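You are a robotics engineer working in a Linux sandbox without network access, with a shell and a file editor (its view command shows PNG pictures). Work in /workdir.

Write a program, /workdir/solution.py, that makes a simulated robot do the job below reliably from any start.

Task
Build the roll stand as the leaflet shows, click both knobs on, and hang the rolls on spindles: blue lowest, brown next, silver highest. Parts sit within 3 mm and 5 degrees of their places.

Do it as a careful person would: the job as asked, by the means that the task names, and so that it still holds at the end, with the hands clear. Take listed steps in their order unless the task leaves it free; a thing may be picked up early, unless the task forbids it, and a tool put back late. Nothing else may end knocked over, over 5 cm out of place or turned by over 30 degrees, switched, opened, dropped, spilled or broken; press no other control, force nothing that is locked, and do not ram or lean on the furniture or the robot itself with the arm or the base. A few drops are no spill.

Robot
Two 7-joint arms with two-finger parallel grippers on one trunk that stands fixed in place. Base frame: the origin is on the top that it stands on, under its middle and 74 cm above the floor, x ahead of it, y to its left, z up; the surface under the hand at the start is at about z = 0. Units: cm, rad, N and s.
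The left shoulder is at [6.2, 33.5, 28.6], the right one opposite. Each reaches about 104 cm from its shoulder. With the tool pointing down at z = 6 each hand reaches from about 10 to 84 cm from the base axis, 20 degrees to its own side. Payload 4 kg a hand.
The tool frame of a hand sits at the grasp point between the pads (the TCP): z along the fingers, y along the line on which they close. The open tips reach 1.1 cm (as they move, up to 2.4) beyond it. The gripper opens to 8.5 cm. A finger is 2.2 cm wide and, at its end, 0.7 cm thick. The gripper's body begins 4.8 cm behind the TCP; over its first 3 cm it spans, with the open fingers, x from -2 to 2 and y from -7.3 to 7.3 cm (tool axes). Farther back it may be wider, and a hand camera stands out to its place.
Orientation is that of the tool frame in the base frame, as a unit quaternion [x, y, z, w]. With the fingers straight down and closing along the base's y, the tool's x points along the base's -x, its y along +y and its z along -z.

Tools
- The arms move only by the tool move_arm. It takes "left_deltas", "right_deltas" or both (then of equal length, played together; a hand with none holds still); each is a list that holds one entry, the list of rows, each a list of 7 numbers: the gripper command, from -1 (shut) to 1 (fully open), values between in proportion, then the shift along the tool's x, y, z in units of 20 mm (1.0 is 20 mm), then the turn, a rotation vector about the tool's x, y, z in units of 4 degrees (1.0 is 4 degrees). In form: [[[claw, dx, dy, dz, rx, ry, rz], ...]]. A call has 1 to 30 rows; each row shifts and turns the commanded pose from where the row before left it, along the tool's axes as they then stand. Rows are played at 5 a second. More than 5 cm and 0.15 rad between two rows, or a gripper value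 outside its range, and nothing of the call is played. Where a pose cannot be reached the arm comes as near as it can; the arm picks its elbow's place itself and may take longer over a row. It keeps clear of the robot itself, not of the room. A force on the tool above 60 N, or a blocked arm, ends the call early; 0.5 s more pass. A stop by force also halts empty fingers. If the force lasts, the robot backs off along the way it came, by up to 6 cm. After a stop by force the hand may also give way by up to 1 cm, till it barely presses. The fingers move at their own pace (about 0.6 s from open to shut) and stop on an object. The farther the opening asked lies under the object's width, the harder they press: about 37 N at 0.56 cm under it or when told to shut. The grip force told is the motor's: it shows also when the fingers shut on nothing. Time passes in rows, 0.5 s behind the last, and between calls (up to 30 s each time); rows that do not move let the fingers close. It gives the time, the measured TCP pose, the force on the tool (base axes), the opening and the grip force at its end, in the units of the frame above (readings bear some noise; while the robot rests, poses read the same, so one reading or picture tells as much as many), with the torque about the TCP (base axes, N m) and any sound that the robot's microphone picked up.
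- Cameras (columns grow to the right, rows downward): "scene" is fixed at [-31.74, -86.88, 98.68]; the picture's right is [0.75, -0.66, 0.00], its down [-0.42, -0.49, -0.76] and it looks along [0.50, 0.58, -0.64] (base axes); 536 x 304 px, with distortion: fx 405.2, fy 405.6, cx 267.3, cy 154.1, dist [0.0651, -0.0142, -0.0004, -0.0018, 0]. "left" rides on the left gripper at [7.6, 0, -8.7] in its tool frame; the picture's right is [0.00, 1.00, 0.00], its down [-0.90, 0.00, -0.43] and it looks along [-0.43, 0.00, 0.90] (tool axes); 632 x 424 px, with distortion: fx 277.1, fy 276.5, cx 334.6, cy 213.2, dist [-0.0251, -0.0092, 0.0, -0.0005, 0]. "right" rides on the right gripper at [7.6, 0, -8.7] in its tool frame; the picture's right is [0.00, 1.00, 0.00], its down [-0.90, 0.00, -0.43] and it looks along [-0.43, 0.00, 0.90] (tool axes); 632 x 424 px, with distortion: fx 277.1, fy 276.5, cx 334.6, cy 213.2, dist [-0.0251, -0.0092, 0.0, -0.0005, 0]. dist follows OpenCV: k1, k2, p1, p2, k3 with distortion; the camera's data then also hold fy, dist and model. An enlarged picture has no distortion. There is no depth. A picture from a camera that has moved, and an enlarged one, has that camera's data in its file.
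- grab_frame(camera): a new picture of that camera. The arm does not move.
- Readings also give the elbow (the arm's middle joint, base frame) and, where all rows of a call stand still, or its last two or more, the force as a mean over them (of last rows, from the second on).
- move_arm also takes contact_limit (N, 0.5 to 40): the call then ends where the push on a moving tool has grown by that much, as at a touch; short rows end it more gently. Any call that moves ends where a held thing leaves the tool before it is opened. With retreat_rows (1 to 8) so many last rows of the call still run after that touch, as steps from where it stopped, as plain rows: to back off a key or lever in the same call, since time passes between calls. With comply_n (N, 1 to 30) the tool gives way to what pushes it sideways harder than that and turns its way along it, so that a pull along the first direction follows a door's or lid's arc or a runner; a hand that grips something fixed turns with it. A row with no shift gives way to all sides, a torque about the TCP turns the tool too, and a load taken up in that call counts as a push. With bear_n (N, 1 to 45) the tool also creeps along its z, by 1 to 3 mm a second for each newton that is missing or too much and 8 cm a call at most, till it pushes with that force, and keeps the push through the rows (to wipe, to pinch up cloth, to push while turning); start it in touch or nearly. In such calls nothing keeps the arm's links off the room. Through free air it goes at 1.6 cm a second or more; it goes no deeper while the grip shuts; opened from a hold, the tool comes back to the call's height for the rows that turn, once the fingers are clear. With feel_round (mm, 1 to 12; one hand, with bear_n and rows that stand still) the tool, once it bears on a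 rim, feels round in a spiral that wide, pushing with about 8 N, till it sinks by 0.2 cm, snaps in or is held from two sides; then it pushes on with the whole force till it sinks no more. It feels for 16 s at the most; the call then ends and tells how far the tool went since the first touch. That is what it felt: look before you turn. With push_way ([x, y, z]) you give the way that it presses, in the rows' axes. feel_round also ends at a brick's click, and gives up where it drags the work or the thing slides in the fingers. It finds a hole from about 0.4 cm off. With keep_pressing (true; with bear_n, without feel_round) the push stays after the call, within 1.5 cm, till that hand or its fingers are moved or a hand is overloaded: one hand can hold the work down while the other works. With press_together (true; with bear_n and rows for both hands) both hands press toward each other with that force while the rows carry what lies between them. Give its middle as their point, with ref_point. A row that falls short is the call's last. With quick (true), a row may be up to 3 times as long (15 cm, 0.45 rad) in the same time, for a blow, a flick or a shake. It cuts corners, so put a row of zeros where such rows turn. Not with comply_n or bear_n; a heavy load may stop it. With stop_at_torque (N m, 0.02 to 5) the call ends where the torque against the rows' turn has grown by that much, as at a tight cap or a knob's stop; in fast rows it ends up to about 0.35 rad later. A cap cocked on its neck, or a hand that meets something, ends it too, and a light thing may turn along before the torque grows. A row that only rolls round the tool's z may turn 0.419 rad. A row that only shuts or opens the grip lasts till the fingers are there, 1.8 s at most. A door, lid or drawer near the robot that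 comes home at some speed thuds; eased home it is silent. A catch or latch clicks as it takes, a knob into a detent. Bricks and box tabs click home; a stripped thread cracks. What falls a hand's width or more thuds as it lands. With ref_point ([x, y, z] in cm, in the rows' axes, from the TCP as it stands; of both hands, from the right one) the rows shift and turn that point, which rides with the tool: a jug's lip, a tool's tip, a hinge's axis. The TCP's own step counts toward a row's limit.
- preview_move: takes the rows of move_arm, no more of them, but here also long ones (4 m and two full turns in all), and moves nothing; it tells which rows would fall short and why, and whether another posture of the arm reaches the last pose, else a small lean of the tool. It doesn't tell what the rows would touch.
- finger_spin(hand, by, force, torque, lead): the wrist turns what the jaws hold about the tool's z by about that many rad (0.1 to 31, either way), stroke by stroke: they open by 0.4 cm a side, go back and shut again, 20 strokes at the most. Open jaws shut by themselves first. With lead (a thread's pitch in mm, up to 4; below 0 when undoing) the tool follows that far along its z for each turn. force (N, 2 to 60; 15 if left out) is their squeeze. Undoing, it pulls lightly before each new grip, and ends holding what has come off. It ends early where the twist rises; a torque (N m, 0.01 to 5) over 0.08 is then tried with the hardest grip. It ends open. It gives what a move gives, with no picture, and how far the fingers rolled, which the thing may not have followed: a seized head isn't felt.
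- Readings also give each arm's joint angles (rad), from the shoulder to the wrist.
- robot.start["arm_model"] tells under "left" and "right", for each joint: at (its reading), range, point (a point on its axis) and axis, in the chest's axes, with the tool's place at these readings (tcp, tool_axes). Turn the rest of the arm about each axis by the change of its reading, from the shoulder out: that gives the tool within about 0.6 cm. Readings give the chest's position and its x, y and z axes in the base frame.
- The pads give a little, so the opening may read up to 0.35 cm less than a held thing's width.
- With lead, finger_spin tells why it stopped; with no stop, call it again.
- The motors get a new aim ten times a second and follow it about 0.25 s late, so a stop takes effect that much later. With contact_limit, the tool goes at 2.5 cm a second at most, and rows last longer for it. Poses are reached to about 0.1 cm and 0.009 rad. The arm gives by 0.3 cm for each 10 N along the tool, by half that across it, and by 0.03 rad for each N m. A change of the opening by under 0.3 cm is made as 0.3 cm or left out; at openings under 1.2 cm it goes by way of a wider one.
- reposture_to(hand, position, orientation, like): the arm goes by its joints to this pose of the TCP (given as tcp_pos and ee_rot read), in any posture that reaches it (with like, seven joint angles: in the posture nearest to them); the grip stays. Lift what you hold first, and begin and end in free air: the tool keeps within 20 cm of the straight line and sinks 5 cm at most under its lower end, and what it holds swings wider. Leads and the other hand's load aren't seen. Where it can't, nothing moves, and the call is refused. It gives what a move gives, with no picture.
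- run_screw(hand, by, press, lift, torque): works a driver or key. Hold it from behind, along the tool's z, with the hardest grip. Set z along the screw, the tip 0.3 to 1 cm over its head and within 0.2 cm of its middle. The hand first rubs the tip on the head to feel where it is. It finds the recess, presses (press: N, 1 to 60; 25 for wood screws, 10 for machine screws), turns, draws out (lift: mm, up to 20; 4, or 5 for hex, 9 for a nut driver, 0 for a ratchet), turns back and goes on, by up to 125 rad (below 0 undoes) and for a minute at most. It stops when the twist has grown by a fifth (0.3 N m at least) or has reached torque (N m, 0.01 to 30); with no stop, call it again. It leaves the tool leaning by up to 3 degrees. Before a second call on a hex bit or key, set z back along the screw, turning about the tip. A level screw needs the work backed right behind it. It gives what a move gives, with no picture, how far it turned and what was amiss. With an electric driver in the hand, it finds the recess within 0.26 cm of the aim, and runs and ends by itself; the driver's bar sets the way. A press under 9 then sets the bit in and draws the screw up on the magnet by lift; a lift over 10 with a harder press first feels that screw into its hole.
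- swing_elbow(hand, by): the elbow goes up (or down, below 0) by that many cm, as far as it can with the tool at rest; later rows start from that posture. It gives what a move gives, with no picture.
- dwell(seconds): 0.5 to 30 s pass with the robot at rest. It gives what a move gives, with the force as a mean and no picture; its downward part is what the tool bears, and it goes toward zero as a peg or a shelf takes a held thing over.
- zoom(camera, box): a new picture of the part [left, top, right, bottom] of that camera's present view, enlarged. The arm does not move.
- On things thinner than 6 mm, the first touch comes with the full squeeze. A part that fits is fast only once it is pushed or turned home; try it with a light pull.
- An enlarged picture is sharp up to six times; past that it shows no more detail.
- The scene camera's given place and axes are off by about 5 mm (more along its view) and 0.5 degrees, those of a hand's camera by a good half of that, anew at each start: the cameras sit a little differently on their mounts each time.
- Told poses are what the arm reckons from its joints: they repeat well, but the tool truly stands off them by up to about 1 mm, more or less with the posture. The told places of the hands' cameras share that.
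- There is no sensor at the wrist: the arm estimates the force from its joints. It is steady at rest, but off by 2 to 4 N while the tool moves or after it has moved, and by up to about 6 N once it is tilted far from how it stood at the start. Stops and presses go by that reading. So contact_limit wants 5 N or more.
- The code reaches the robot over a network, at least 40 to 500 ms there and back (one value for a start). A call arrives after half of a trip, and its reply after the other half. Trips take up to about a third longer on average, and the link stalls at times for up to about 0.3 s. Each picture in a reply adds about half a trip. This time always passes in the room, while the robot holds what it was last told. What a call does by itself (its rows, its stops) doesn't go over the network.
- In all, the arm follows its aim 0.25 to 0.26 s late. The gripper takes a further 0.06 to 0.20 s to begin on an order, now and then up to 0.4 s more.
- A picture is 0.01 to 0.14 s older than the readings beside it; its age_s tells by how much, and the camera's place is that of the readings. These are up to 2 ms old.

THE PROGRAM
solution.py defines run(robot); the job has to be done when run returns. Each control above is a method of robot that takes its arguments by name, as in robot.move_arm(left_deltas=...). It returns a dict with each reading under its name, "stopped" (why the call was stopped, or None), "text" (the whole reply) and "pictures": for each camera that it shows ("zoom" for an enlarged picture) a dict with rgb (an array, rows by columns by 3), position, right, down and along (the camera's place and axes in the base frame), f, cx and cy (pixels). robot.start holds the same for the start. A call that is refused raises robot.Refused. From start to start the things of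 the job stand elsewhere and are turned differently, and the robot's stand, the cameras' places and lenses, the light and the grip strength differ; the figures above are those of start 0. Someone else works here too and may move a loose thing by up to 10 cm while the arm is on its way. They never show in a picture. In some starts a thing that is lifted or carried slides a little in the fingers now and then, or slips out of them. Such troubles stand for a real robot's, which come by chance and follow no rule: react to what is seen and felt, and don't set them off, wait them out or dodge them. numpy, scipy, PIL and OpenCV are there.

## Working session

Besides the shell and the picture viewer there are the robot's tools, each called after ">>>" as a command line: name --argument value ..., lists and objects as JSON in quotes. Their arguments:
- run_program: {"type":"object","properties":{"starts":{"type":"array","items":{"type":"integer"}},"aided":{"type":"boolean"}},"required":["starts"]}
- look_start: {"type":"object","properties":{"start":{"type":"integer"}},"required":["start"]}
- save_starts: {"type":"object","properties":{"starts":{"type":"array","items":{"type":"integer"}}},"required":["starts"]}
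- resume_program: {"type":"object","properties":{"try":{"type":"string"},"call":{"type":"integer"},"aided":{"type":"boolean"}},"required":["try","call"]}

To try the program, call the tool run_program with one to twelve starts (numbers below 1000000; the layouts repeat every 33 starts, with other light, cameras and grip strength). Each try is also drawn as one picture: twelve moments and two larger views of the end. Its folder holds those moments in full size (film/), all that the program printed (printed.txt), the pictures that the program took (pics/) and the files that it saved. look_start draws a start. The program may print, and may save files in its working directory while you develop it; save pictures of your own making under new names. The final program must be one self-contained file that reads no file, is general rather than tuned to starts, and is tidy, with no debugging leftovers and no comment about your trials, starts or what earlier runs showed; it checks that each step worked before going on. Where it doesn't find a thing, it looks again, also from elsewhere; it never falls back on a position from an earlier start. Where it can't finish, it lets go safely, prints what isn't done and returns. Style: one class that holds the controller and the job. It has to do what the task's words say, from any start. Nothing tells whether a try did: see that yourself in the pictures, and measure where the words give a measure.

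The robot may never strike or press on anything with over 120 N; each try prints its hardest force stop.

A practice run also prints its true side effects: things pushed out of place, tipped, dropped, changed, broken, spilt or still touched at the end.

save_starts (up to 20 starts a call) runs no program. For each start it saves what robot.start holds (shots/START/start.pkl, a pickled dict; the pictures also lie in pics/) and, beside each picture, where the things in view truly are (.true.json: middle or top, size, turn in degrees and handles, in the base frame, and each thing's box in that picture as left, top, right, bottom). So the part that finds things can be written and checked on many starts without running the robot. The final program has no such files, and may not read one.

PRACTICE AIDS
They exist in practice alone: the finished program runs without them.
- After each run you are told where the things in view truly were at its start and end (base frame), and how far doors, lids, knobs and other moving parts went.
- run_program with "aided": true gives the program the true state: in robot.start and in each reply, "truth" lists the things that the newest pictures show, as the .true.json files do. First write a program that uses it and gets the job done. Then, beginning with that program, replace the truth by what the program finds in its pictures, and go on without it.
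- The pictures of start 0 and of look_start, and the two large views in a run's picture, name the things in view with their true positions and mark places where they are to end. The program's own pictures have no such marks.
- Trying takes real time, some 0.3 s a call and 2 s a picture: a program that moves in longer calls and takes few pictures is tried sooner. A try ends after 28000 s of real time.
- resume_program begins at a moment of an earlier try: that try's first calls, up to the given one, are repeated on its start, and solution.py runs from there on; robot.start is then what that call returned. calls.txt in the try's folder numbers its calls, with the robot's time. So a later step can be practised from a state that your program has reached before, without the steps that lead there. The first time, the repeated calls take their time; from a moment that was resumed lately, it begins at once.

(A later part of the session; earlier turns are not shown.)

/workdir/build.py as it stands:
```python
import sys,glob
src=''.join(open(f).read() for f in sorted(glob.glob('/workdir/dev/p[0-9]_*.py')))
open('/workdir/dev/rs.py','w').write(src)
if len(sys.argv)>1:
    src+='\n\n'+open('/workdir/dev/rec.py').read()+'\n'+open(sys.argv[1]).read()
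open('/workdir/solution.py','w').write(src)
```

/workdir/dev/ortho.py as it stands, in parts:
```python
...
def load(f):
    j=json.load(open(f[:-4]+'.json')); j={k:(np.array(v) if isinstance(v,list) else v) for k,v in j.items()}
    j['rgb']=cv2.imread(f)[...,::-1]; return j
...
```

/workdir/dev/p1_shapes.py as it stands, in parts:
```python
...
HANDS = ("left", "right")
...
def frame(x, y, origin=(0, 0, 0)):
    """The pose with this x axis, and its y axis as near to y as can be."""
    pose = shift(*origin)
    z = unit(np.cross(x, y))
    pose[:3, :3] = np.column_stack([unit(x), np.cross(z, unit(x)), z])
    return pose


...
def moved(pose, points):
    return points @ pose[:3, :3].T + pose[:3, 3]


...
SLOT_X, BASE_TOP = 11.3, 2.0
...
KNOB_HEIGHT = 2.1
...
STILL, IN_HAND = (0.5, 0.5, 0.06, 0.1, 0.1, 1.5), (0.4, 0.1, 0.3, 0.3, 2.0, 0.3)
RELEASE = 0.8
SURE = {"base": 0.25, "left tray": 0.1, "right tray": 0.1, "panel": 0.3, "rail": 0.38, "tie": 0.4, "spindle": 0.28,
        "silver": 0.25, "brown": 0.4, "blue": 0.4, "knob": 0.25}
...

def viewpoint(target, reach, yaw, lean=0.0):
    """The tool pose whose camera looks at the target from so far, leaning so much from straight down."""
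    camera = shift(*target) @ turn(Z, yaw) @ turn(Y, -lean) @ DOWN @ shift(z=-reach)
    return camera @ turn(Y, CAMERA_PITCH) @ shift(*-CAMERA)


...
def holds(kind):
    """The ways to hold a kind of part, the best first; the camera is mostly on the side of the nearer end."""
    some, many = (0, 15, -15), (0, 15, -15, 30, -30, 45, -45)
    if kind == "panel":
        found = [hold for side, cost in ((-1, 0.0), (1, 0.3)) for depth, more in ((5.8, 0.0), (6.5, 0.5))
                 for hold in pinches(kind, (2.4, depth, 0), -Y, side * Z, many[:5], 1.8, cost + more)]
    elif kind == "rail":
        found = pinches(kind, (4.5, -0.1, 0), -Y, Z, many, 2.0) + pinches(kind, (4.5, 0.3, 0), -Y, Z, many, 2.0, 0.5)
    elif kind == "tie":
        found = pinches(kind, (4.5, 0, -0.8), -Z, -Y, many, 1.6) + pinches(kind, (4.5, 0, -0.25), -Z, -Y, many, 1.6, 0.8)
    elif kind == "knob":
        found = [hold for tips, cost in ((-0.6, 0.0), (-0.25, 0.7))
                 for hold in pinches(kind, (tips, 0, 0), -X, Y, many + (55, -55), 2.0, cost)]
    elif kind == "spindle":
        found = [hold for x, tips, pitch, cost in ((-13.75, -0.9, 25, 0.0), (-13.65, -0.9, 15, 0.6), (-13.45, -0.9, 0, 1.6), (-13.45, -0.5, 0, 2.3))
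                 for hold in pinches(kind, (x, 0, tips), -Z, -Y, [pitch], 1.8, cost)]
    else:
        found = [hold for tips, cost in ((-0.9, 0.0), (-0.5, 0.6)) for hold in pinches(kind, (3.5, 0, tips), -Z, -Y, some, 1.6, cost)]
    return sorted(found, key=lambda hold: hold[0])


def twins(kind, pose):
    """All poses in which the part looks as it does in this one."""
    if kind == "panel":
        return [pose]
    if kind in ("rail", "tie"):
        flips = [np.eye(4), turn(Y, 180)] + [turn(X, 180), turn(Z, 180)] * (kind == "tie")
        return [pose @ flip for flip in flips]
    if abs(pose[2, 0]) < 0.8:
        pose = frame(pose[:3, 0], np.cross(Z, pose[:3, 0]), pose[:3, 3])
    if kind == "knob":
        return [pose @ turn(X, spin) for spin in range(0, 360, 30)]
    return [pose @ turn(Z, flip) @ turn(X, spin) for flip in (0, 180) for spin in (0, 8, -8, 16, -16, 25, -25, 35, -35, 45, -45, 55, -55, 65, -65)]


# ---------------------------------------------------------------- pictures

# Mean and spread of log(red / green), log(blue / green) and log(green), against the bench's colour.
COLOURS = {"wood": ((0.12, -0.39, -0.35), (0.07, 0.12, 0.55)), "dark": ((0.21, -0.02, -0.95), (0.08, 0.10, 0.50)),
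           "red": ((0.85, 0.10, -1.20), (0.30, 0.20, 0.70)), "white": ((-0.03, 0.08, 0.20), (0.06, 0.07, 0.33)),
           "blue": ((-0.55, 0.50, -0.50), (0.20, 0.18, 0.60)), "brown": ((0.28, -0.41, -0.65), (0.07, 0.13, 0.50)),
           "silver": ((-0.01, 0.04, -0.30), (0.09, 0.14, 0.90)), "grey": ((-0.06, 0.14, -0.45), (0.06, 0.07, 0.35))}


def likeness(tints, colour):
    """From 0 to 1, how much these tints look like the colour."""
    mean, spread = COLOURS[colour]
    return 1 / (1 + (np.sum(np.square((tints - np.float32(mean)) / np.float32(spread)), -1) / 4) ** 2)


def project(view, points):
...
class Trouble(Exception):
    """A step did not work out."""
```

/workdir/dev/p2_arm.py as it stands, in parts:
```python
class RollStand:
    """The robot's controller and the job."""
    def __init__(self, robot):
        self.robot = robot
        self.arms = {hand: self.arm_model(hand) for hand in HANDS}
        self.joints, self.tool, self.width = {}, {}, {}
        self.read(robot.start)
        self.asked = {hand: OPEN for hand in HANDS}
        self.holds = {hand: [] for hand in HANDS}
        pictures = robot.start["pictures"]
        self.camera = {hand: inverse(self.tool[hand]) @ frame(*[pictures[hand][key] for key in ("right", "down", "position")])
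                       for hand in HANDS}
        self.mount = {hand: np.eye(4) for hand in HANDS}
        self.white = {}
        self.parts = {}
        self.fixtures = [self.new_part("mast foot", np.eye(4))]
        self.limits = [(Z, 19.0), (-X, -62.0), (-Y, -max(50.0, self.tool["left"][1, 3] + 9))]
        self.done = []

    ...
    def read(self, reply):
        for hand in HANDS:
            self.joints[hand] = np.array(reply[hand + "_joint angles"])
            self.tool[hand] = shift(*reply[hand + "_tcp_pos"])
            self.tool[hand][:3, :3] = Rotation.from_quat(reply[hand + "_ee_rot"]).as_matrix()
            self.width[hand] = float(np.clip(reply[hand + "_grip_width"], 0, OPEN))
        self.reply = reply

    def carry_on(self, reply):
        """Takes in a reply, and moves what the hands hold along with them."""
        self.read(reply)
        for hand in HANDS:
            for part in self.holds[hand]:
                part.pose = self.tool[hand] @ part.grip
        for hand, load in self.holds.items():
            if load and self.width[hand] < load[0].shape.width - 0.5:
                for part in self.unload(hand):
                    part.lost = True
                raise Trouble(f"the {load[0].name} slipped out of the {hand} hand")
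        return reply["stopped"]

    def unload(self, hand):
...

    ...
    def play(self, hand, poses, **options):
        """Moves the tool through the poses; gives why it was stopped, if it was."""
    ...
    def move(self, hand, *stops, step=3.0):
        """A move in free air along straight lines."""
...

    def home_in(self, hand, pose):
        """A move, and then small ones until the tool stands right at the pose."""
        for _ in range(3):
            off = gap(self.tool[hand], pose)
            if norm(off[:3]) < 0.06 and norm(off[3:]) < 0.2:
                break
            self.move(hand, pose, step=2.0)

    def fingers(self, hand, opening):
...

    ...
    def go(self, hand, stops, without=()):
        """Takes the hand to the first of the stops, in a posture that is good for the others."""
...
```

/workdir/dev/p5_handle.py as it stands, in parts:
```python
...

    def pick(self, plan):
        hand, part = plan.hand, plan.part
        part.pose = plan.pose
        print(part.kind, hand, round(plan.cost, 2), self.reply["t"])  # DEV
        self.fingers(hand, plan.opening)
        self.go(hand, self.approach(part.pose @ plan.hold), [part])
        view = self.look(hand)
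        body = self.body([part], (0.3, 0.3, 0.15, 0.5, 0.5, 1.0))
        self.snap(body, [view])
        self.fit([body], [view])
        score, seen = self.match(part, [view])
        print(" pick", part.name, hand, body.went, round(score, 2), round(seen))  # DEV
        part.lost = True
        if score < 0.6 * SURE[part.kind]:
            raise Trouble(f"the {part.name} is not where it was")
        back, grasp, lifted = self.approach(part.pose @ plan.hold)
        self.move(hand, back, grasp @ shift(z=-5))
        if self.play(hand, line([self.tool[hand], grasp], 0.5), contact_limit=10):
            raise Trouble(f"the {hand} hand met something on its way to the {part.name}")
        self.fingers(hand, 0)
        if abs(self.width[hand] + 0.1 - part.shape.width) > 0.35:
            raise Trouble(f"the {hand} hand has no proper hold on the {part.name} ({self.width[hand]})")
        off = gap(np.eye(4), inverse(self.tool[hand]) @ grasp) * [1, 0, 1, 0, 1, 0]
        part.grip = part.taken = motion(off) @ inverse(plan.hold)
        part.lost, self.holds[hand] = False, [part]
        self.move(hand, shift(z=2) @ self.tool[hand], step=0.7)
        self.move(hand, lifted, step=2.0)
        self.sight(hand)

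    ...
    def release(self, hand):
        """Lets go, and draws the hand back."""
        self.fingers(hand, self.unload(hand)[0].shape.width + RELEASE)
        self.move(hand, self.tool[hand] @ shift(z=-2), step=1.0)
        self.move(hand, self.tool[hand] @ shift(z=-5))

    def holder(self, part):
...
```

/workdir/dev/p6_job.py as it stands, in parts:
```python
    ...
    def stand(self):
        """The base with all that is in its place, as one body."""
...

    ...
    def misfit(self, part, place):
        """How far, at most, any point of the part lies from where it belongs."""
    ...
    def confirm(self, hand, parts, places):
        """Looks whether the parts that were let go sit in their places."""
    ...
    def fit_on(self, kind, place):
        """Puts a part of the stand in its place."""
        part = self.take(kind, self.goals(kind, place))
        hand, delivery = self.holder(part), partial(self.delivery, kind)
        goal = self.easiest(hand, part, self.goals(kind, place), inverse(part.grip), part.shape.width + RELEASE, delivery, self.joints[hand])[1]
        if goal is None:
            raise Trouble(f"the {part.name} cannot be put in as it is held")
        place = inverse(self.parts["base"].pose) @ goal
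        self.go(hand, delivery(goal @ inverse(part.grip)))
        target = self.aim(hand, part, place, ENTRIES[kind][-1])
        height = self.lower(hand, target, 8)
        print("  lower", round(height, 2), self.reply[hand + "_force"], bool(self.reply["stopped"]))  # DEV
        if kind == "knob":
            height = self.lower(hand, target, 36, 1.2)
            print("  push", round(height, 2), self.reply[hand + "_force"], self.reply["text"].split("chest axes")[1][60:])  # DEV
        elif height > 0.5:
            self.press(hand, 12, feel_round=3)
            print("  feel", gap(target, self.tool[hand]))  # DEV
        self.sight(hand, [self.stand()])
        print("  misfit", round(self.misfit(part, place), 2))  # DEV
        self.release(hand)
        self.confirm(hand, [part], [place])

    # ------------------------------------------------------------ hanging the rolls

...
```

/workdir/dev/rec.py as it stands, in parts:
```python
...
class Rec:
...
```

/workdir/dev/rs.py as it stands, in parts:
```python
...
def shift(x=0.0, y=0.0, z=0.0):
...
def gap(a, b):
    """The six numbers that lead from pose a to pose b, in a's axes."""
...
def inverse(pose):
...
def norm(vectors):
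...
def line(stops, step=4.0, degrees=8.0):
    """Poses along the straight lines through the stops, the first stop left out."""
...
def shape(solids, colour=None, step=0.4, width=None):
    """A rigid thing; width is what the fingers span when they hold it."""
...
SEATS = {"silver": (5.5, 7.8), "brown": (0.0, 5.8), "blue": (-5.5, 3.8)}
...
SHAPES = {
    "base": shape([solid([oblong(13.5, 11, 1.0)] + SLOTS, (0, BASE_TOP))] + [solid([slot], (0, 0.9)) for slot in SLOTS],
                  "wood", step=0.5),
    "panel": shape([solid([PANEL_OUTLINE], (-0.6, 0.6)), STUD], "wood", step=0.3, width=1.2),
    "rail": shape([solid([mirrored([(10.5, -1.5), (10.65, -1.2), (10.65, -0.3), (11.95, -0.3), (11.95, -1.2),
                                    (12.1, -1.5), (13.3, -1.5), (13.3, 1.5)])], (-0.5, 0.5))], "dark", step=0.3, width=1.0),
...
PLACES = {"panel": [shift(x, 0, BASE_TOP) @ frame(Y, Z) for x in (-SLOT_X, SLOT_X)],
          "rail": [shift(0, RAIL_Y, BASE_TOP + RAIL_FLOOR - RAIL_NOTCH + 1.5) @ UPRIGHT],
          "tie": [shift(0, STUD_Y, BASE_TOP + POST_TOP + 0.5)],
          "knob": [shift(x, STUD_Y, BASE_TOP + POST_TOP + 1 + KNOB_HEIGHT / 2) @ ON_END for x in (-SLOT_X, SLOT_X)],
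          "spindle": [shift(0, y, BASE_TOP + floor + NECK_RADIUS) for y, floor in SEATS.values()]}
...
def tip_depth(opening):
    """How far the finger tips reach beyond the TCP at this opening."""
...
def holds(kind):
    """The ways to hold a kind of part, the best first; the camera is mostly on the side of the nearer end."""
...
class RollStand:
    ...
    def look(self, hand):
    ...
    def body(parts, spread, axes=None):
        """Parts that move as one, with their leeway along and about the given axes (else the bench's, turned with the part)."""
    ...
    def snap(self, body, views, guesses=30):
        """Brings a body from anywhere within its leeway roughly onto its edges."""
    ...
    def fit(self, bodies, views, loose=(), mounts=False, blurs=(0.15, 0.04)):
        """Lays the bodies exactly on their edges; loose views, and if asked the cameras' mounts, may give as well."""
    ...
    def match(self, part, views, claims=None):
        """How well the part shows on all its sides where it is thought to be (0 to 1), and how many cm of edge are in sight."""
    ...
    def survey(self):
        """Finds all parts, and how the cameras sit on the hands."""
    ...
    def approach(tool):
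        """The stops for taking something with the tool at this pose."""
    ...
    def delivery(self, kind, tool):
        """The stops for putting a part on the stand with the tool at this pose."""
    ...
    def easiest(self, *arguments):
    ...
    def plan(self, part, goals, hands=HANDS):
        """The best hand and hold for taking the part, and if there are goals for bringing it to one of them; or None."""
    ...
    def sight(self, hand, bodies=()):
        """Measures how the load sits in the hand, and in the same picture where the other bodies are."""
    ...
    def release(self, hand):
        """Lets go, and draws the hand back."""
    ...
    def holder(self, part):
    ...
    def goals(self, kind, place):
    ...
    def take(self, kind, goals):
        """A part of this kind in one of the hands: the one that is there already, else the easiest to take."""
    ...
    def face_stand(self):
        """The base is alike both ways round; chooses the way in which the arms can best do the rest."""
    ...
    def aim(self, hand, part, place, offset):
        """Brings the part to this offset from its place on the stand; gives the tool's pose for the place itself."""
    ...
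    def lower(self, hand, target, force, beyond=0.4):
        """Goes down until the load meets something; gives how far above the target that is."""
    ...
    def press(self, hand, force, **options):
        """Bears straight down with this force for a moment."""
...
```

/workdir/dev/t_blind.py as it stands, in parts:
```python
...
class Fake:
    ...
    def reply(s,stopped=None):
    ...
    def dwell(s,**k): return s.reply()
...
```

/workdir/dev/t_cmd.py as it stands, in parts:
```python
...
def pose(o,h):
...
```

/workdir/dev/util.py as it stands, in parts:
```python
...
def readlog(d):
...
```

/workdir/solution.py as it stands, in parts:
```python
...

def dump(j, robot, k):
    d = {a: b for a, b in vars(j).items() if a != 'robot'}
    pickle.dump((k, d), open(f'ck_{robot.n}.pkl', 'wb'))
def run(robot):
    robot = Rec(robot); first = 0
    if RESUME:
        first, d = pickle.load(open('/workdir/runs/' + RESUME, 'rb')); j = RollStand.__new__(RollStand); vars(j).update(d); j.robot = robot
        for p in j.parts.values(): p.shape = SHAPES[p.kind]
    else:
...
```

View /workdir/pics/m.png

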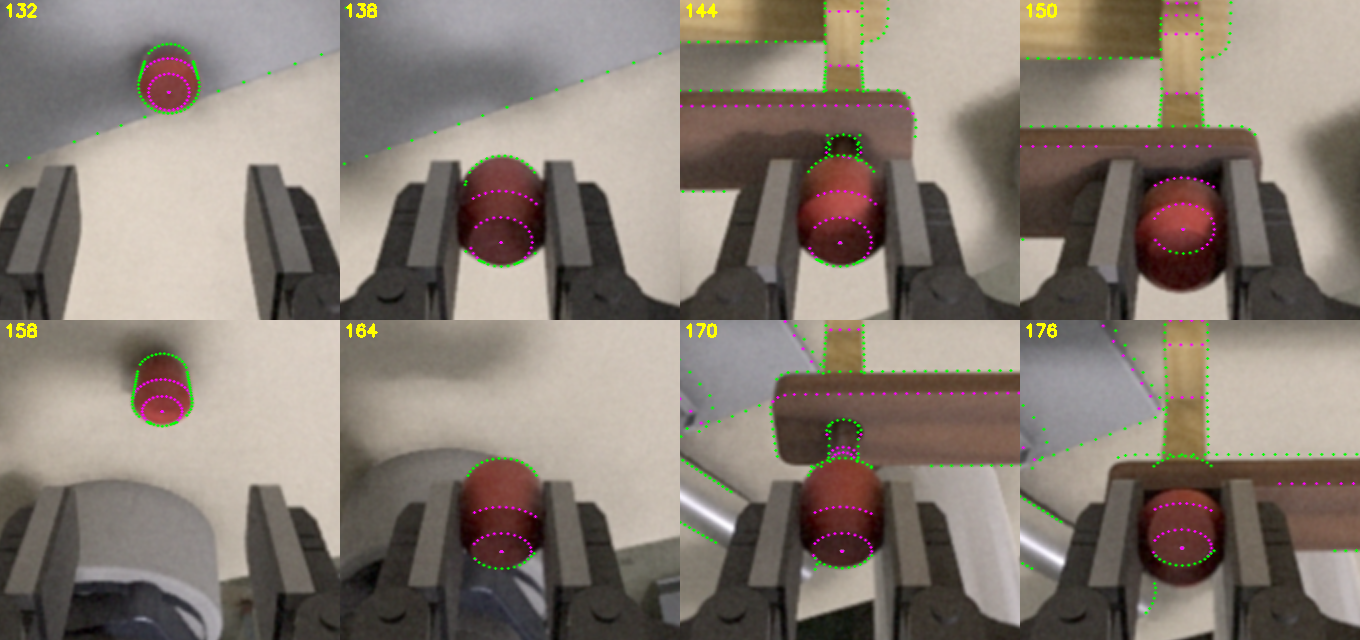

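```bash
cd /workdir && python3 - <<'E'
p='dev/p2_arm.py'; s=open(p).read()
s=s.replace("if norm(off[:3]) < 0.06 and norm(off[3:]) < 0.2:","if norm(off[:3]) < 0.09 and norm(off[3:]) < 0.3:")
open(p,'w').write(s)
p='dev/rec.py'; s=open(p).read()
s+='''def dump(j, robot, k):
    pickle.dump((k, {a: b for a, b in vars(j).items() if a != 'robot'}), open(f'ck_{robot.n}.pkl', 'wb'))
def restore(robot, path):
    k, d = pickle.load(open('/workdir/runs/' + path, 'rb')); j = RollStand.__new__(RollStand); vars(j).update(d); j.robot = robot
    for p in j.parts.values(): p.shape = SHAPES[p.kind]
    robot.n = int(path.split('_')[-1][:-4])
    return j, k
'''
open(p,'w').write(s)
E
cat > dev/h_job.py <<'E'
def run(robot):
    robot = Rec(robot); first = 0
    if RESUME:
        j, first = restore(robot, RESUME)
    else:
        j = RollStand(robot); j.survey(); t = time.time(); j.face_stand()
        print('survey', j.reply['t'], round(time.time() - t, 1), *[gap(np.eye(4), m) for m in j.mount.values()])
    steps = [(roll if kind == 'spindle' else kind, place) for kind, places in PLACES.items() for place, roll in zip(places, SEATS)]
    for k, (kind, place) in list(enumerate(steps))[first:]:
        dump(j, robot, k)
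        (j.hang if kind in SEATS else j.fit_on)(kind, place)
    print(round(time.time() - robot.t0), round(robot.sim))
RESUME = None
E
cat > dev/h_exp1.py <<'E'
def run(robot):
    robot = Rec(robot); j, k = restore(robot, '012_start71/ck_125.pkl')
    kind, place = 'knob', PLACES['knob'][0]
    part = j.take(kind, j.goals(kind, place)); hand = j.holder(part); delivery = partial(j.delivery, kind)
    goal = j.easiest(hand, part, j.goals(kind, place), inverse(part.grip), 2.9, delivery, j.joints[hand])[1]
    place = inverse(j.parts['base'].pose) @ goal
    j.go(hand, delivery(goal @ inverse(part.grip)))
    target = j.aim(hand, part, place, (0, 0, 1.8))
    for dx, dy in [(0, 0), (.12, 0), (-.12, 0), (.24, 0), (-.24, 0), (0, .15), (0, -.15), (0, .27), (0, -.27), (.36, 0), (-.36, 0)]:
        t = target @ shift(dx, dy)
        j.move(hand, shift(z=1.6) @ t)
        h = j.lower(hand, shift(z=.55) @ t, 5, 0)
        print(gap(target, j.tool[hand])[:3], bool(j.reply['stopped']), end=' | ')
        j.move(hand, shift(z=1.2) @ j.tool[hand])
    print(); j.sight(hand)
    j.move(hand, shift(z=1.6) @ target @ shift(.33, .15)); print('h', j.lower(hand, target @ shift(.33, .15), 5, 0)); t = j.reply['t']
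    j.press(hand, 9, feel_round=4); print('feel', gap(target, j.tool[hand]), j.reply['stopped'], j.reply.get('heard'), j.reply['t'] - t)
    j.sight(hand)
    j.unload(hand); j.fingers(hand, 2.9); j.play(hand, line([j.tool[hand], shift(z=3) @ target], 1)); j.look(hand)
    j.fingers(hand, 0)
    top = target @ shift(z=-(tip_depth(0) - (1.847 - 1.05)))
    j.play(hand, line([j.tool[hand], shift(z=-1.2) @ top], .25), contact_limit=34)
    print('press', gap(top, j.tool[hand]), j.reply[hand + '_force'], j.reply['stopped'], j.reply.get('heard'))
    j.play(hand, line([j.tool[hand], shift(z=6) @ top], 1.5)); part.pose = j.parts['base'].pose @ place; part.placed = True
    for name in ('silver', 'brown', 'blue'):
        part = j.parts[name]; plan = j.plan(part, [], ['left']); part.pose = plan.pose; hand = 'left'
        j.fingers(hand, plan.opening); j.go(hand, j.approach(part.pose @ plan.hold), [part])
        view = j.look(hand); body = j.body([part], (0.3, 0.3, 0.15, 0.5, 0.5, 1.0)); j.snap(body, [view]); j.fit([body], [view])
        back, grasp, lifted = j.approach(part.pose @ plan.hold)
        j.move(hand, back, grasp @ shift(z=-5)); j.play(hand, line([j.tool[hand], grasp], 0.5), contact_limit=10)
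        print(name, grasp[:3, 3], end=' ')
        for under in (-.1, 0, .1, .2, .3):
            j.fingers(hand, part.shape.width + .6); j.fingers(hand, part.shape.width - under); j.play(hand, [j.tool[hand]] * 2)
            print((under, j.width[hand], j.reply[hand + '_grasp_force'], j.reply.get('heard', '')), end=' ')
        part.grip = part.taken = inverse(plan.hold); j.holds[hand] = [part]
        f0 = robot.dwell(seconds=1)[hand + '_mean force']
        j.move(hand, shift(z=2) @ grasp, step=.7); j.move(hand, lifted, step=2); print(); j.sight(hand)
        r = robot.dwell(seconds=5); print(f0, r[hand + '_mean force'], r[hand + '_grip_width'], r[hand + '_grasp_force']); j.sight(hand)
        j.move(hand, grasp, step=1); j.release(hand)
E
python3 build.py dev/h_exp1.py
```

```text
(no output)
```

>>> resume_program --try "012_start71" --call 125 --aided true

```text
start 71: the program ran to its end; ended at 487 s after 156 calls; force stops 0; side effects: none; picture: runs/013_start71/film.png
truly, at the start (base frame, cm): roll stand base middle [36.6, 13.7, 1.0], turned -96.0 degrees; stepped end panel middle [44.5, 45.0, 8.9], turned -90.0 degrees; stepped end panel middle [49.2, 45.0, 8.9], turned -90.0 degrees; roll spindle middle [28.7, -22.0, 2.6], turned -90.0 degrees; small freezer bag roll middle [32.0, 45.0, 3.8], turned -90.0 degrees; roll spindle middle [33.5, -22.0, 2.6], turned -90.0 degrees; small parchment roll middle [39.3, 45.0, 3.9], turned -90.0 degrees; roll spindle middle [38.3, -22.0, 2.6], turned -90.0 degrees; small foil roll middle [16.8, 50.5, 1.7], turned -89.0 degrees; notched rail middle [48.8, -22.0, 2.5], turned -90.0 degrees; tie bar middle [43.6, -22.0, 2.3], turned -90.0 degrees; stud knob middle [15.1, -19.8, 1.1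], turned -119.0 degrees; stud knob middle [15.5, -6.9, 1.1], turned 91.0 degrees; grey draining board middle [36.0, -22.0, 1.2], turned -90.0 degrees; roll stand leaflet middle [62.5, 11.5, 13.3], turned -90.0 degrees; grey draining board middle [36.0, 45.0, 1.8], turned -90.0 degrees
truly, at the end (base frame, cm): roll stand base middle [36.6, 13.7, 1.0], turned -96.0 degrees; stepped end panel middle [37.8, 25.0, 8.9], turned -6.0 degrees; stepped end panel middle [35.5, 2.5, 8.9], turned -6.0 degrees; roll spindle middle [28.8, -22.0, 2.6], turned -90.0 degrees; small freezer bag roll middle [32.1, 45.0, 3.8], turned -90.0 degrees; roll spindle middle [33.6, -22.0, 2.6], turned -90.0 degrees; small parchment roll middle [39.3, 45.0, 3.9], turned -90.0 degrees; roll spindle middle [38.4, -22.0, 2.6], turned -90.0 degrees; small foil roll middle [16.6, 50.5, 1.7], turned -89.0 degrees; notched rail middle [27.5, 14.6, 4.7], turned -96.0 degrees; tie bar middle [46.0, 12.8, 15.1], turned 84.0 degrees; stud knob middle [15.1, -19.8, 1.1], turned -119.0 degrees; stud knob middle [46.8, 22.0, 16.6], turned 157.0 degrees; grey draining board middle [36.0, 45.0, 1.8], turned -90.0 degrees; grey draining board middle [36.1, -22.0, 1.2], turned -90.0 degrees
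knob left 1.07 238.5
 pick knob 2 left [ 0.18 -0.01 -0.05 -0.16  0.05 -0.01] 0.5 13
  hand [-0.06  0.05  0.1  -1.04 -0.  ] 0.3 6
  hand [-0.02  0.05  0.05 -1.1  -0.  ] 0.38 6 [ 0.06  0.07  0.01 -0.05 -0.07 -0.08] 0.22
  hand [-0.01  0.05  0.02 -0.94 -0.  ] 0.38 6 [ 0.04  0.   -0.02 -0.01 -0.05 -0.01] 0.3
[-0.02  0.01 -0.53] False | [ 0.2  -0.01 -1.19] True | [-0.1   0.02 -1.07] True | [ 0.23  0.01 -1.19] True | [-0.15 -0.02 -1.17] True | [ 0.01  0.13 -0.65] False | [ 0.04 -0.23 -1.2 ] True | [ 0.03  0.27 -1.14] True | [ 0.01 -0.31 -1.19] True | [ 0.42 -0.07 -1.17] True | [-0.33 -0.06 -1.16] True | 
  hand [-0.01  0.06  0.04 -1.22 -0.  ] 0.37 6
h 1.1743823227931216
feel [ 0.28  0.04 -1.19  0.32  0.36  0.03] None None 17.399999999999977
  hand [ 0.02  0.05  0.03 -1.61 -0.  ] 0.33 6
press [-0.07 -0.17  0.28  0.38 -0.05  0.1 ] [-3.2, 1.8, 18.4] None None
silver [16.94 53.83  3.32] (-0.1, 3.6, 0.1, '') (0, 3.51, 0.5, '') (0.1, 3.39, 0.2, '') (0.2, 3.28, 0.2, '') (0.3, 3.25, 0.7, '') 
  hand [ 0.36 -0.23 -0.1  -2.61  0.13] 0.18 28
[-1.39, -0.72, 0.41] [-0.72, -0.09, -0.76] 3.19 0.0
  hand [ 0.33 -0.18  0.29 -2.1   0.03] 0.18 30
brown [39.31 48.44  5.  ] (-0.1, 4.41, 0.0, '') (0, 4.32, 0.1, '') (0.1, 4.23, 1.0, '') (0.2, 4.21, 3.6, '') (0.3, 4.15, 5.5, '') 
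  hand [-0.05  0.06  0.07 -0.3  -0.01] 0.63 25
[-0.93, -0.23, 0.82] [-1.04, 0.03, -1.88] 4.15 5.1
  hand [-0.05  0.06  0.07 -0.29 -0.01] 0.64 25
blue [32.05 48.4   4.93] (-0.1, 4.29, 0.5, '') (0, 4.09, 0.5, '') (0.1, 4.09, 0.1, '') (0.2, 4.03, 18.2, '') (0.3, 4.03, 18.6, '') 
  hand [-0.01  0.06 -0.08 -0.3   0.19] 0.35 24
[-0.7, -0.28, 0.73] [-0.85, 0.18, -1.26] 4.03 18.3
  hand [-0.01  0.06 -0.08 -0.28  0.18] 0.35 24
```

```bash
cd /workdir/dev && python3 - <<'E'
from util import *
L=readlog('/workdir/runs/012_start68')
for n,k,o in L[-4:]:
    print([t for t in o.get('truth',[]) if 'foil' in t['name']])
print(L[-1][2]['text'][-300:])
E
cd ..; python3 - <<'E'
p='dev/p2_arm.py'; s=open(p).read()
s=s.replace("if load and self.width[hand] < load[0].shape.width - 0.5:","if load and (self.width[hand] < load[0].shape.width - 0.6 or reply[hand + \"_grasp_force\"] < 1.0):")
s=s.replace('''        self.read(reply)
        for hand in HANDS:
            for part in self.holds[hand]:''','''        self.read(reply)
        self.heard += str(reply.get("heard", ""))
        for hand in HANDS:
            for part in self.holds[hand]:''')
s=s.replace("        self.white = {}\n","        self.white = {}\n        self.heard = \"\"\n")
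open(p,'w').write(s)

p='dev/p5_handle.py'; s=open(p).read()
s=s.replace('''        self.fingers(hand, 0)
        if abs(self.width[hand] + 0.1 - part.shape.width) > 0.35:
''','''        if not self.clasp(hand, part):
''')
s=s.replace('''    def pick(self, plan):''','''    def clasp(self, hand, part):
        """Closes the fingers on the part, on a roll by stages and only so far that it holds; tells whether it does."""
        width = part.shape.width
        if part.kind not in SEATS:
            self.fingers(hand, 0)
            return abs(self.width[hand] + 0.05 - width) < 0.25
        for under in np.arange(0.2, 0.7, 0.07):
            self.fingers(hand, width + 0.3)
            self.fingers(hand, width - under)
            self.play(hand, [self.tool[hand]])
            print(f"  ({under:.2f} {self.width[hand]} {self.reply[hand + '_grasp_force']})", end="")  # DEV
            if self.reply[hand + "_grasp_force"] > GENTLE:
                return self.width[hand] < width + 0.25
        return False

    def pick(self, plan):''')
s=s.replace('''        self.fit([body], [view])
        score, seen = self.match(part, [view])
        print(" pick"''','''        self.fit([body], [view])
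        level = part.pose[2, 3] - KNOB_HEIGHT / 2
        if part.kind == "knob" and level < BASE_TOP + 0.5:
            eye = view.pose[:3, 3] - part.pose[:3, 3]
            part.pose = shift(*eye * (round(level) - level) / eye[2]) @ part.pose
        score, seen = self.match(part, [view])
        print(" pick"''')
s=s.replace('''        self.move(hand, self.tool[hand] @ shift(z=-2), step=1.0)
        self.move(hand, self.tool[hand] @ shift(z=-5))
''','''        away = self.tool[hand] @ shift(z=-7)
        self.play(hand, line([self.tool[hand], away @ shift(z=4.5)], 1.0))
        self.move(hand, away)
''')
open(p,'w').write(s)

p='dev/p1_shapes.py'; s=open(p).read()
s=s.replace("RELEASE = 0.8\n","RELEASE, GENTLE = 0.8, 4.0\n")
s=s.replace('''def viewpoint''','''# Where to feel for a stud's top, the likeliest offsets first.
PECKS = sorted((0.15 * np.array([i + j % 2 / 2, 0.87 * j]) for i in range(-3, 4) for j in range(-2, 3)), key=lambda at: norm(at * [1, 1.3]))[:15]


def viewpoint''')
open(p,'w').write(s)

p='dev/p6_job.py'; s=open(p).read()
a=s.index("        height = self.lower(hand, target, 8)"); b=s.index("    # ------------------------------------------------------------ hanging")
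s=s[:a]+'''        if kind == "knob":
            self.click_on(hand, part, target)
        else:
            height = self.lower(hand, target, 8)
            print("  lower", round(height, 2), self.reply[hand + "_force"], bool(self.reply["stopped"]))  # DEV
            if height > 0.5:
                self.press(hand, 12, feel_round=3)
                print("  feel", gap(target, self.tool[hand]))  # DEV
            self.sight(hand, [self.stand()])
            print("  misfit", round(self.misfit(part, place), 2))  # DEV
            self.release(hand)
        self.confirm(hand, [part], [place])

    def click_on(self, hand, knob, target):
        """Feels for the stud with the knob's bore, and pushes the knob down until it snaps."""
        across = frame(np.cross(target[:3, 1], Z), target[:3, 1])[:3, :2]
        self.heard = ""
        for offset in PECKS:
            trial = shift(*across @ offset) @ target
            self.home_in(hand, shift(z=1.6) @ trial)
            height = self.lower(hand, trial, 6, 0.0)
            print(f"  ({offset} {height:.2f})", end="")  # DEV
            if height < 0.6:
                break
        else:
            raise Trouble("the knob does not find its stud")
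        seated = shift(z=-height) @ self.tool[hand]
        self.lower(hand, seated, 30, 1.2)
        print("  push", gap(seated, self.tool[hand])[2], self.reply[hand + "_force"], self.heard)  # DEV
        top = moved(seated @ knob.grip, KNOB_HEIGHT / 2 * X)
        self.release(hand)
        if "snap" not in self.heard:
            away = self.tool[hand]
            pressing = shift(*top - moved(away, tip_depth(0) * Z)) @ away
            self.fingers(hand, 0)
            self.move(hand, shift(z=2) @ pressing)
            self.lower(hand, pressing, 38, 1.3)
            print("  press", gap(pressing, self.tool[hand])[2], self.reply[hand + "_force"], self.heard)  # DEV
            self.play(hand, line([self.tool[hand], shift(z=2) @ pressing, away], 1.5))
            self.fingers(hand, knob.shape.width + RELEASE)

'''+s[b:]
open(p,'w').write(s)
E
sed -i "s/^RESUME = .*/RESUME = '012_start71\/ck_125.pkl'/" dev/h_job.py; sed -i 's/    robot.n = int(path/    vars(j).setdefault("heard", ""); robot.n = int(path/' dev/rec.py; python3 build.py dev/h_job.py
```

```text
[{'name': 'small foil roll', 'centre': [14.4, 46.7, 2.4], 'size': [20.0, 3.5, 3.5], 'yaw': -171.0, 'tilt': 4, 'foot_top_z': [0.0, 4.8]}]
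[{'name': 'small foil roll', 'centre': [14.4, 46.7, 2.4], 'size': [20.0, 3.5, 3.5], 'yaw': -171.0, 'tilt': 4, 'foot_top_z': [0.0, 4.8]}]
[{'name': 'small foil roll', 'centre': [14.4, 46.7, 2.4], 'size': [20.0, 3.5, 3.5], 'yaw': -171.0, 'tilt': 4, 'foot_top_z': [0.0, 4.8]}]
[{'name': 'small foil roll', 'centre': [14.4, 46.7, 2.4], 'size': [20.0, 3.5, 3.5], 'yaw': -171.0, 'tilt': 4, 'foot_top_z': [0.0, 4.8]}]
th: 1.56
right_grasp_force: 26.3
right_joint angles: [0.377, -0.056, 0.326, 1.937, 0.019, 1.258, -1.623]
right_elbow: [4.2, -34.3, 70.6]
left joints allow a turn about the tool's z of: [4.014, -5.061]
chest position: [-0.0, -0.0, 28.59]
chest axes: [[1.0, 0.0, 0.0], [0.0, 1.0, 0.0], [0.0, 0.0, 1.0]]
```

>>> resume_program --try "012_start71" --call 125 --aided true

```text
start 71: the program crashed; ended at 384 s after 74 calls; force stops 0; side effects: wraps spindle is still touched; wraps foil is still touched; picture: runs/014_start71/film.png
truly, at the start (base frame, cm): roll stand base middle [36.6, 13.7, 1.0], turned -96.0 degrees; stepped end panel middle [44.5, 45.0, 8.9], turned -90.0 degrees; stepped end panel middle [49.2, 45.0, 8.9], turned -90.0 degrees; roll spindle middle [28.7, -22.0, 2.6], turned -90.0 degrees; small freezer bag roll middle [32.0, 45.0, 3.8], turned -90.0 degrees; roll spindle middle [33.5, -22.0, 2.6], turned -90.0 degrees; small parchment roll middle [39.3, 45.0, 3.9], turned -90.0 degrees; roll spindle middle [38.3, -22.0, 2.6], turned -90.0 degrees; small foil roll middle [16.8, 50.5, 1.7], turned -89.0 degrees; notched rail middle [48.8, -22.0, 2.5], turned -90.0 degrees; tie bar middle [43.6, -22.0, 2.3], turned -90.0 degrees; stud knob middle [15.1, -19.8, 1.1], turned -119.0 degrees; stud knob middle [15.5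, -6.9, 1.1], turned 91.0 degrees; grey draining board middle [36.0, -22.0, 1.2], turned -90.0 degrees; roll stand leaflet middle [62.5, 11.5, 13.3], turned -90.0 degrees; grey draining board middle [36.0, 45.0, 1.8], turned -90.0 degrees
truly, at the end (base frame, cm): roll stand base middle [36.6, 13.7, 1.0], turned -96.0 degrees; stepped end panel middle [37.8, 25.0, 8.9], turned -5.0 degrees; stepped end panel middle [35.5, 2.5, 8.9], turned -6.0 degrees; roll spindle middle [28.8, -22.0, 2.6], turned -90.0 degrees; small freezer bag roll middle [32.0, 45.0, 3.8], turned -90.0 degrees; roll spindle middle [33.6, -22.0, 2.6], turned -90.0 degrees; small parchment roll middle [39.3, 45.0, 3.9], turned -90.0 degrees; roll spindle middle [34.0, -43.4, 22.8], turned -90.0 degrees; small foil roll middle [17.1, 50.7, 1.7], turned -88.0 degrees; notched rail middle [27.5, 14.7, 4.7], turned -96.0 degrees; tie bar middle [46.0, 12.9, 15.1], turned 84.0 degrees; stud knob middle [44.8, 1.5, 16.6], turned -113.0 degrees; stud knob middle [47.2, 24.2, 16.6], turned 102.0 degrees; grey draining board middle [36.0, 45.0, 1.8], turned -90.0 degrees
knob left 1.07 238.5
 pick knob 2 left [ 0.23 -0.05 -0.07 -0.21  0.04 -0.01] 0.46 13
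  hand [-0.13  0.04  0.37 -1.45  0.  ] 0.31 6
  hand [-0.12  0.04  0.36 -1.19  0.  ] 0.38 6 [ 0.12  0.09  0.05 -0.05 -0.16  0.03] 0.27
  hand [-0.11  0.05  0.34 -1.05  0.  ] 0.37 6 [-0.01 -0.07 -0.06 -0.06  0.03 -0.09] 0.34
  ([0. 0.] 0.20)  push 0.1772641639828798 [-3.6, 1.4, 20.5] snap
  confirm knob 2 0.45 0.35 [ 0.33 -0.08  0.08  0.1  -0.24  0.46]
knob left 1.01 288.2
 pick knob 1 left [ 0.15  0.01 -0.05 -0.25  0.02 -0.01] 0.46 13
  hand [-0.14  0.05  0.37 -1.67  0.  ] 0.31 6
  hand [-0.13  0.05  0.38 -1.67  0.  ] 0.36 6 [-0.08 -0.07  0.07  0.01  0.19 -0.08] 0.47
  hand [-0.1   0.06  0.33 -1.6   0.  ] 0.37 6 [ 0.   -0.07 -0.02 -0.08  0.06 -0.06] 0.55
  ([0. 0.] 0.18)  push 0.22741137370689302 [-3.7, 0.2, 20.8] snap
  confirm knob 1 0.44 0.06 [ 0.01 -0.05  0.03  0.19  0.11  0.2 ]
spindle right 4.23 328.3
 pick spindle 1 right [ 0.17 -0.05 -0.02  0.    0.12 -0.1 ] 0.43 35
  hand [ 0.07  0.05 -0.08 -0.2  -0.27] 0.38 27
silver left 1.48 360.6
 pick silver left [-0.13  0.16  0.01 -0.    0.37  0.27] 0.42 47
  (0.20 3.48 4.3)Traceback (most recent call last):
  File "<frozen runpy>", line 203, in _run_module_as_main
  File "<frozen runpy>", line 88, in _run_code
  File "solution.py", line 1634, in run
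    (j.hang if kind in SEATS else j.fit_on)(kind, place)
    ~~~~~~~~~~~~~~~~~~~~~~~~~~~~~~~~~~~~~~~^^^^^^^^^^^^^
  File "solution.py", line 1574, in hang
    roll, spindle = self.take_pair(kind, place)
                    ~~~~~~~~~~~~~~^^^^^^^^^^^^^
  File "solution.py", line 1569, in take_pair
    self.pick(plan)
    ~~~~~~~~~^^^^^^
  File "solution.py", line 1324, in pick
    self.move(hand, shift(z=2) @ self.tool[hand], step=0.7)
    ~~~~~~~~~^^^^^^^^^^^^^^^^^^^^^^^^^^^^^^^^^^^^^^^^^^^^^^
  File "solution.py", line 799, in move
    stopped = self.play(hand, line([self.tool[hand], *stops], step))
  File "solution.py", line 792, in play
    stopped = self.carry_on(self.robot.move_arm(**{hand + "_deltas": [rows]}, **options))
  File "solution.py", line 774, in carry_on
    raise Trouble(f"the {load[0].name} slipped out of the {hand} hand")
<run_path>.Trouble: the silver slipped out of the left hand
```

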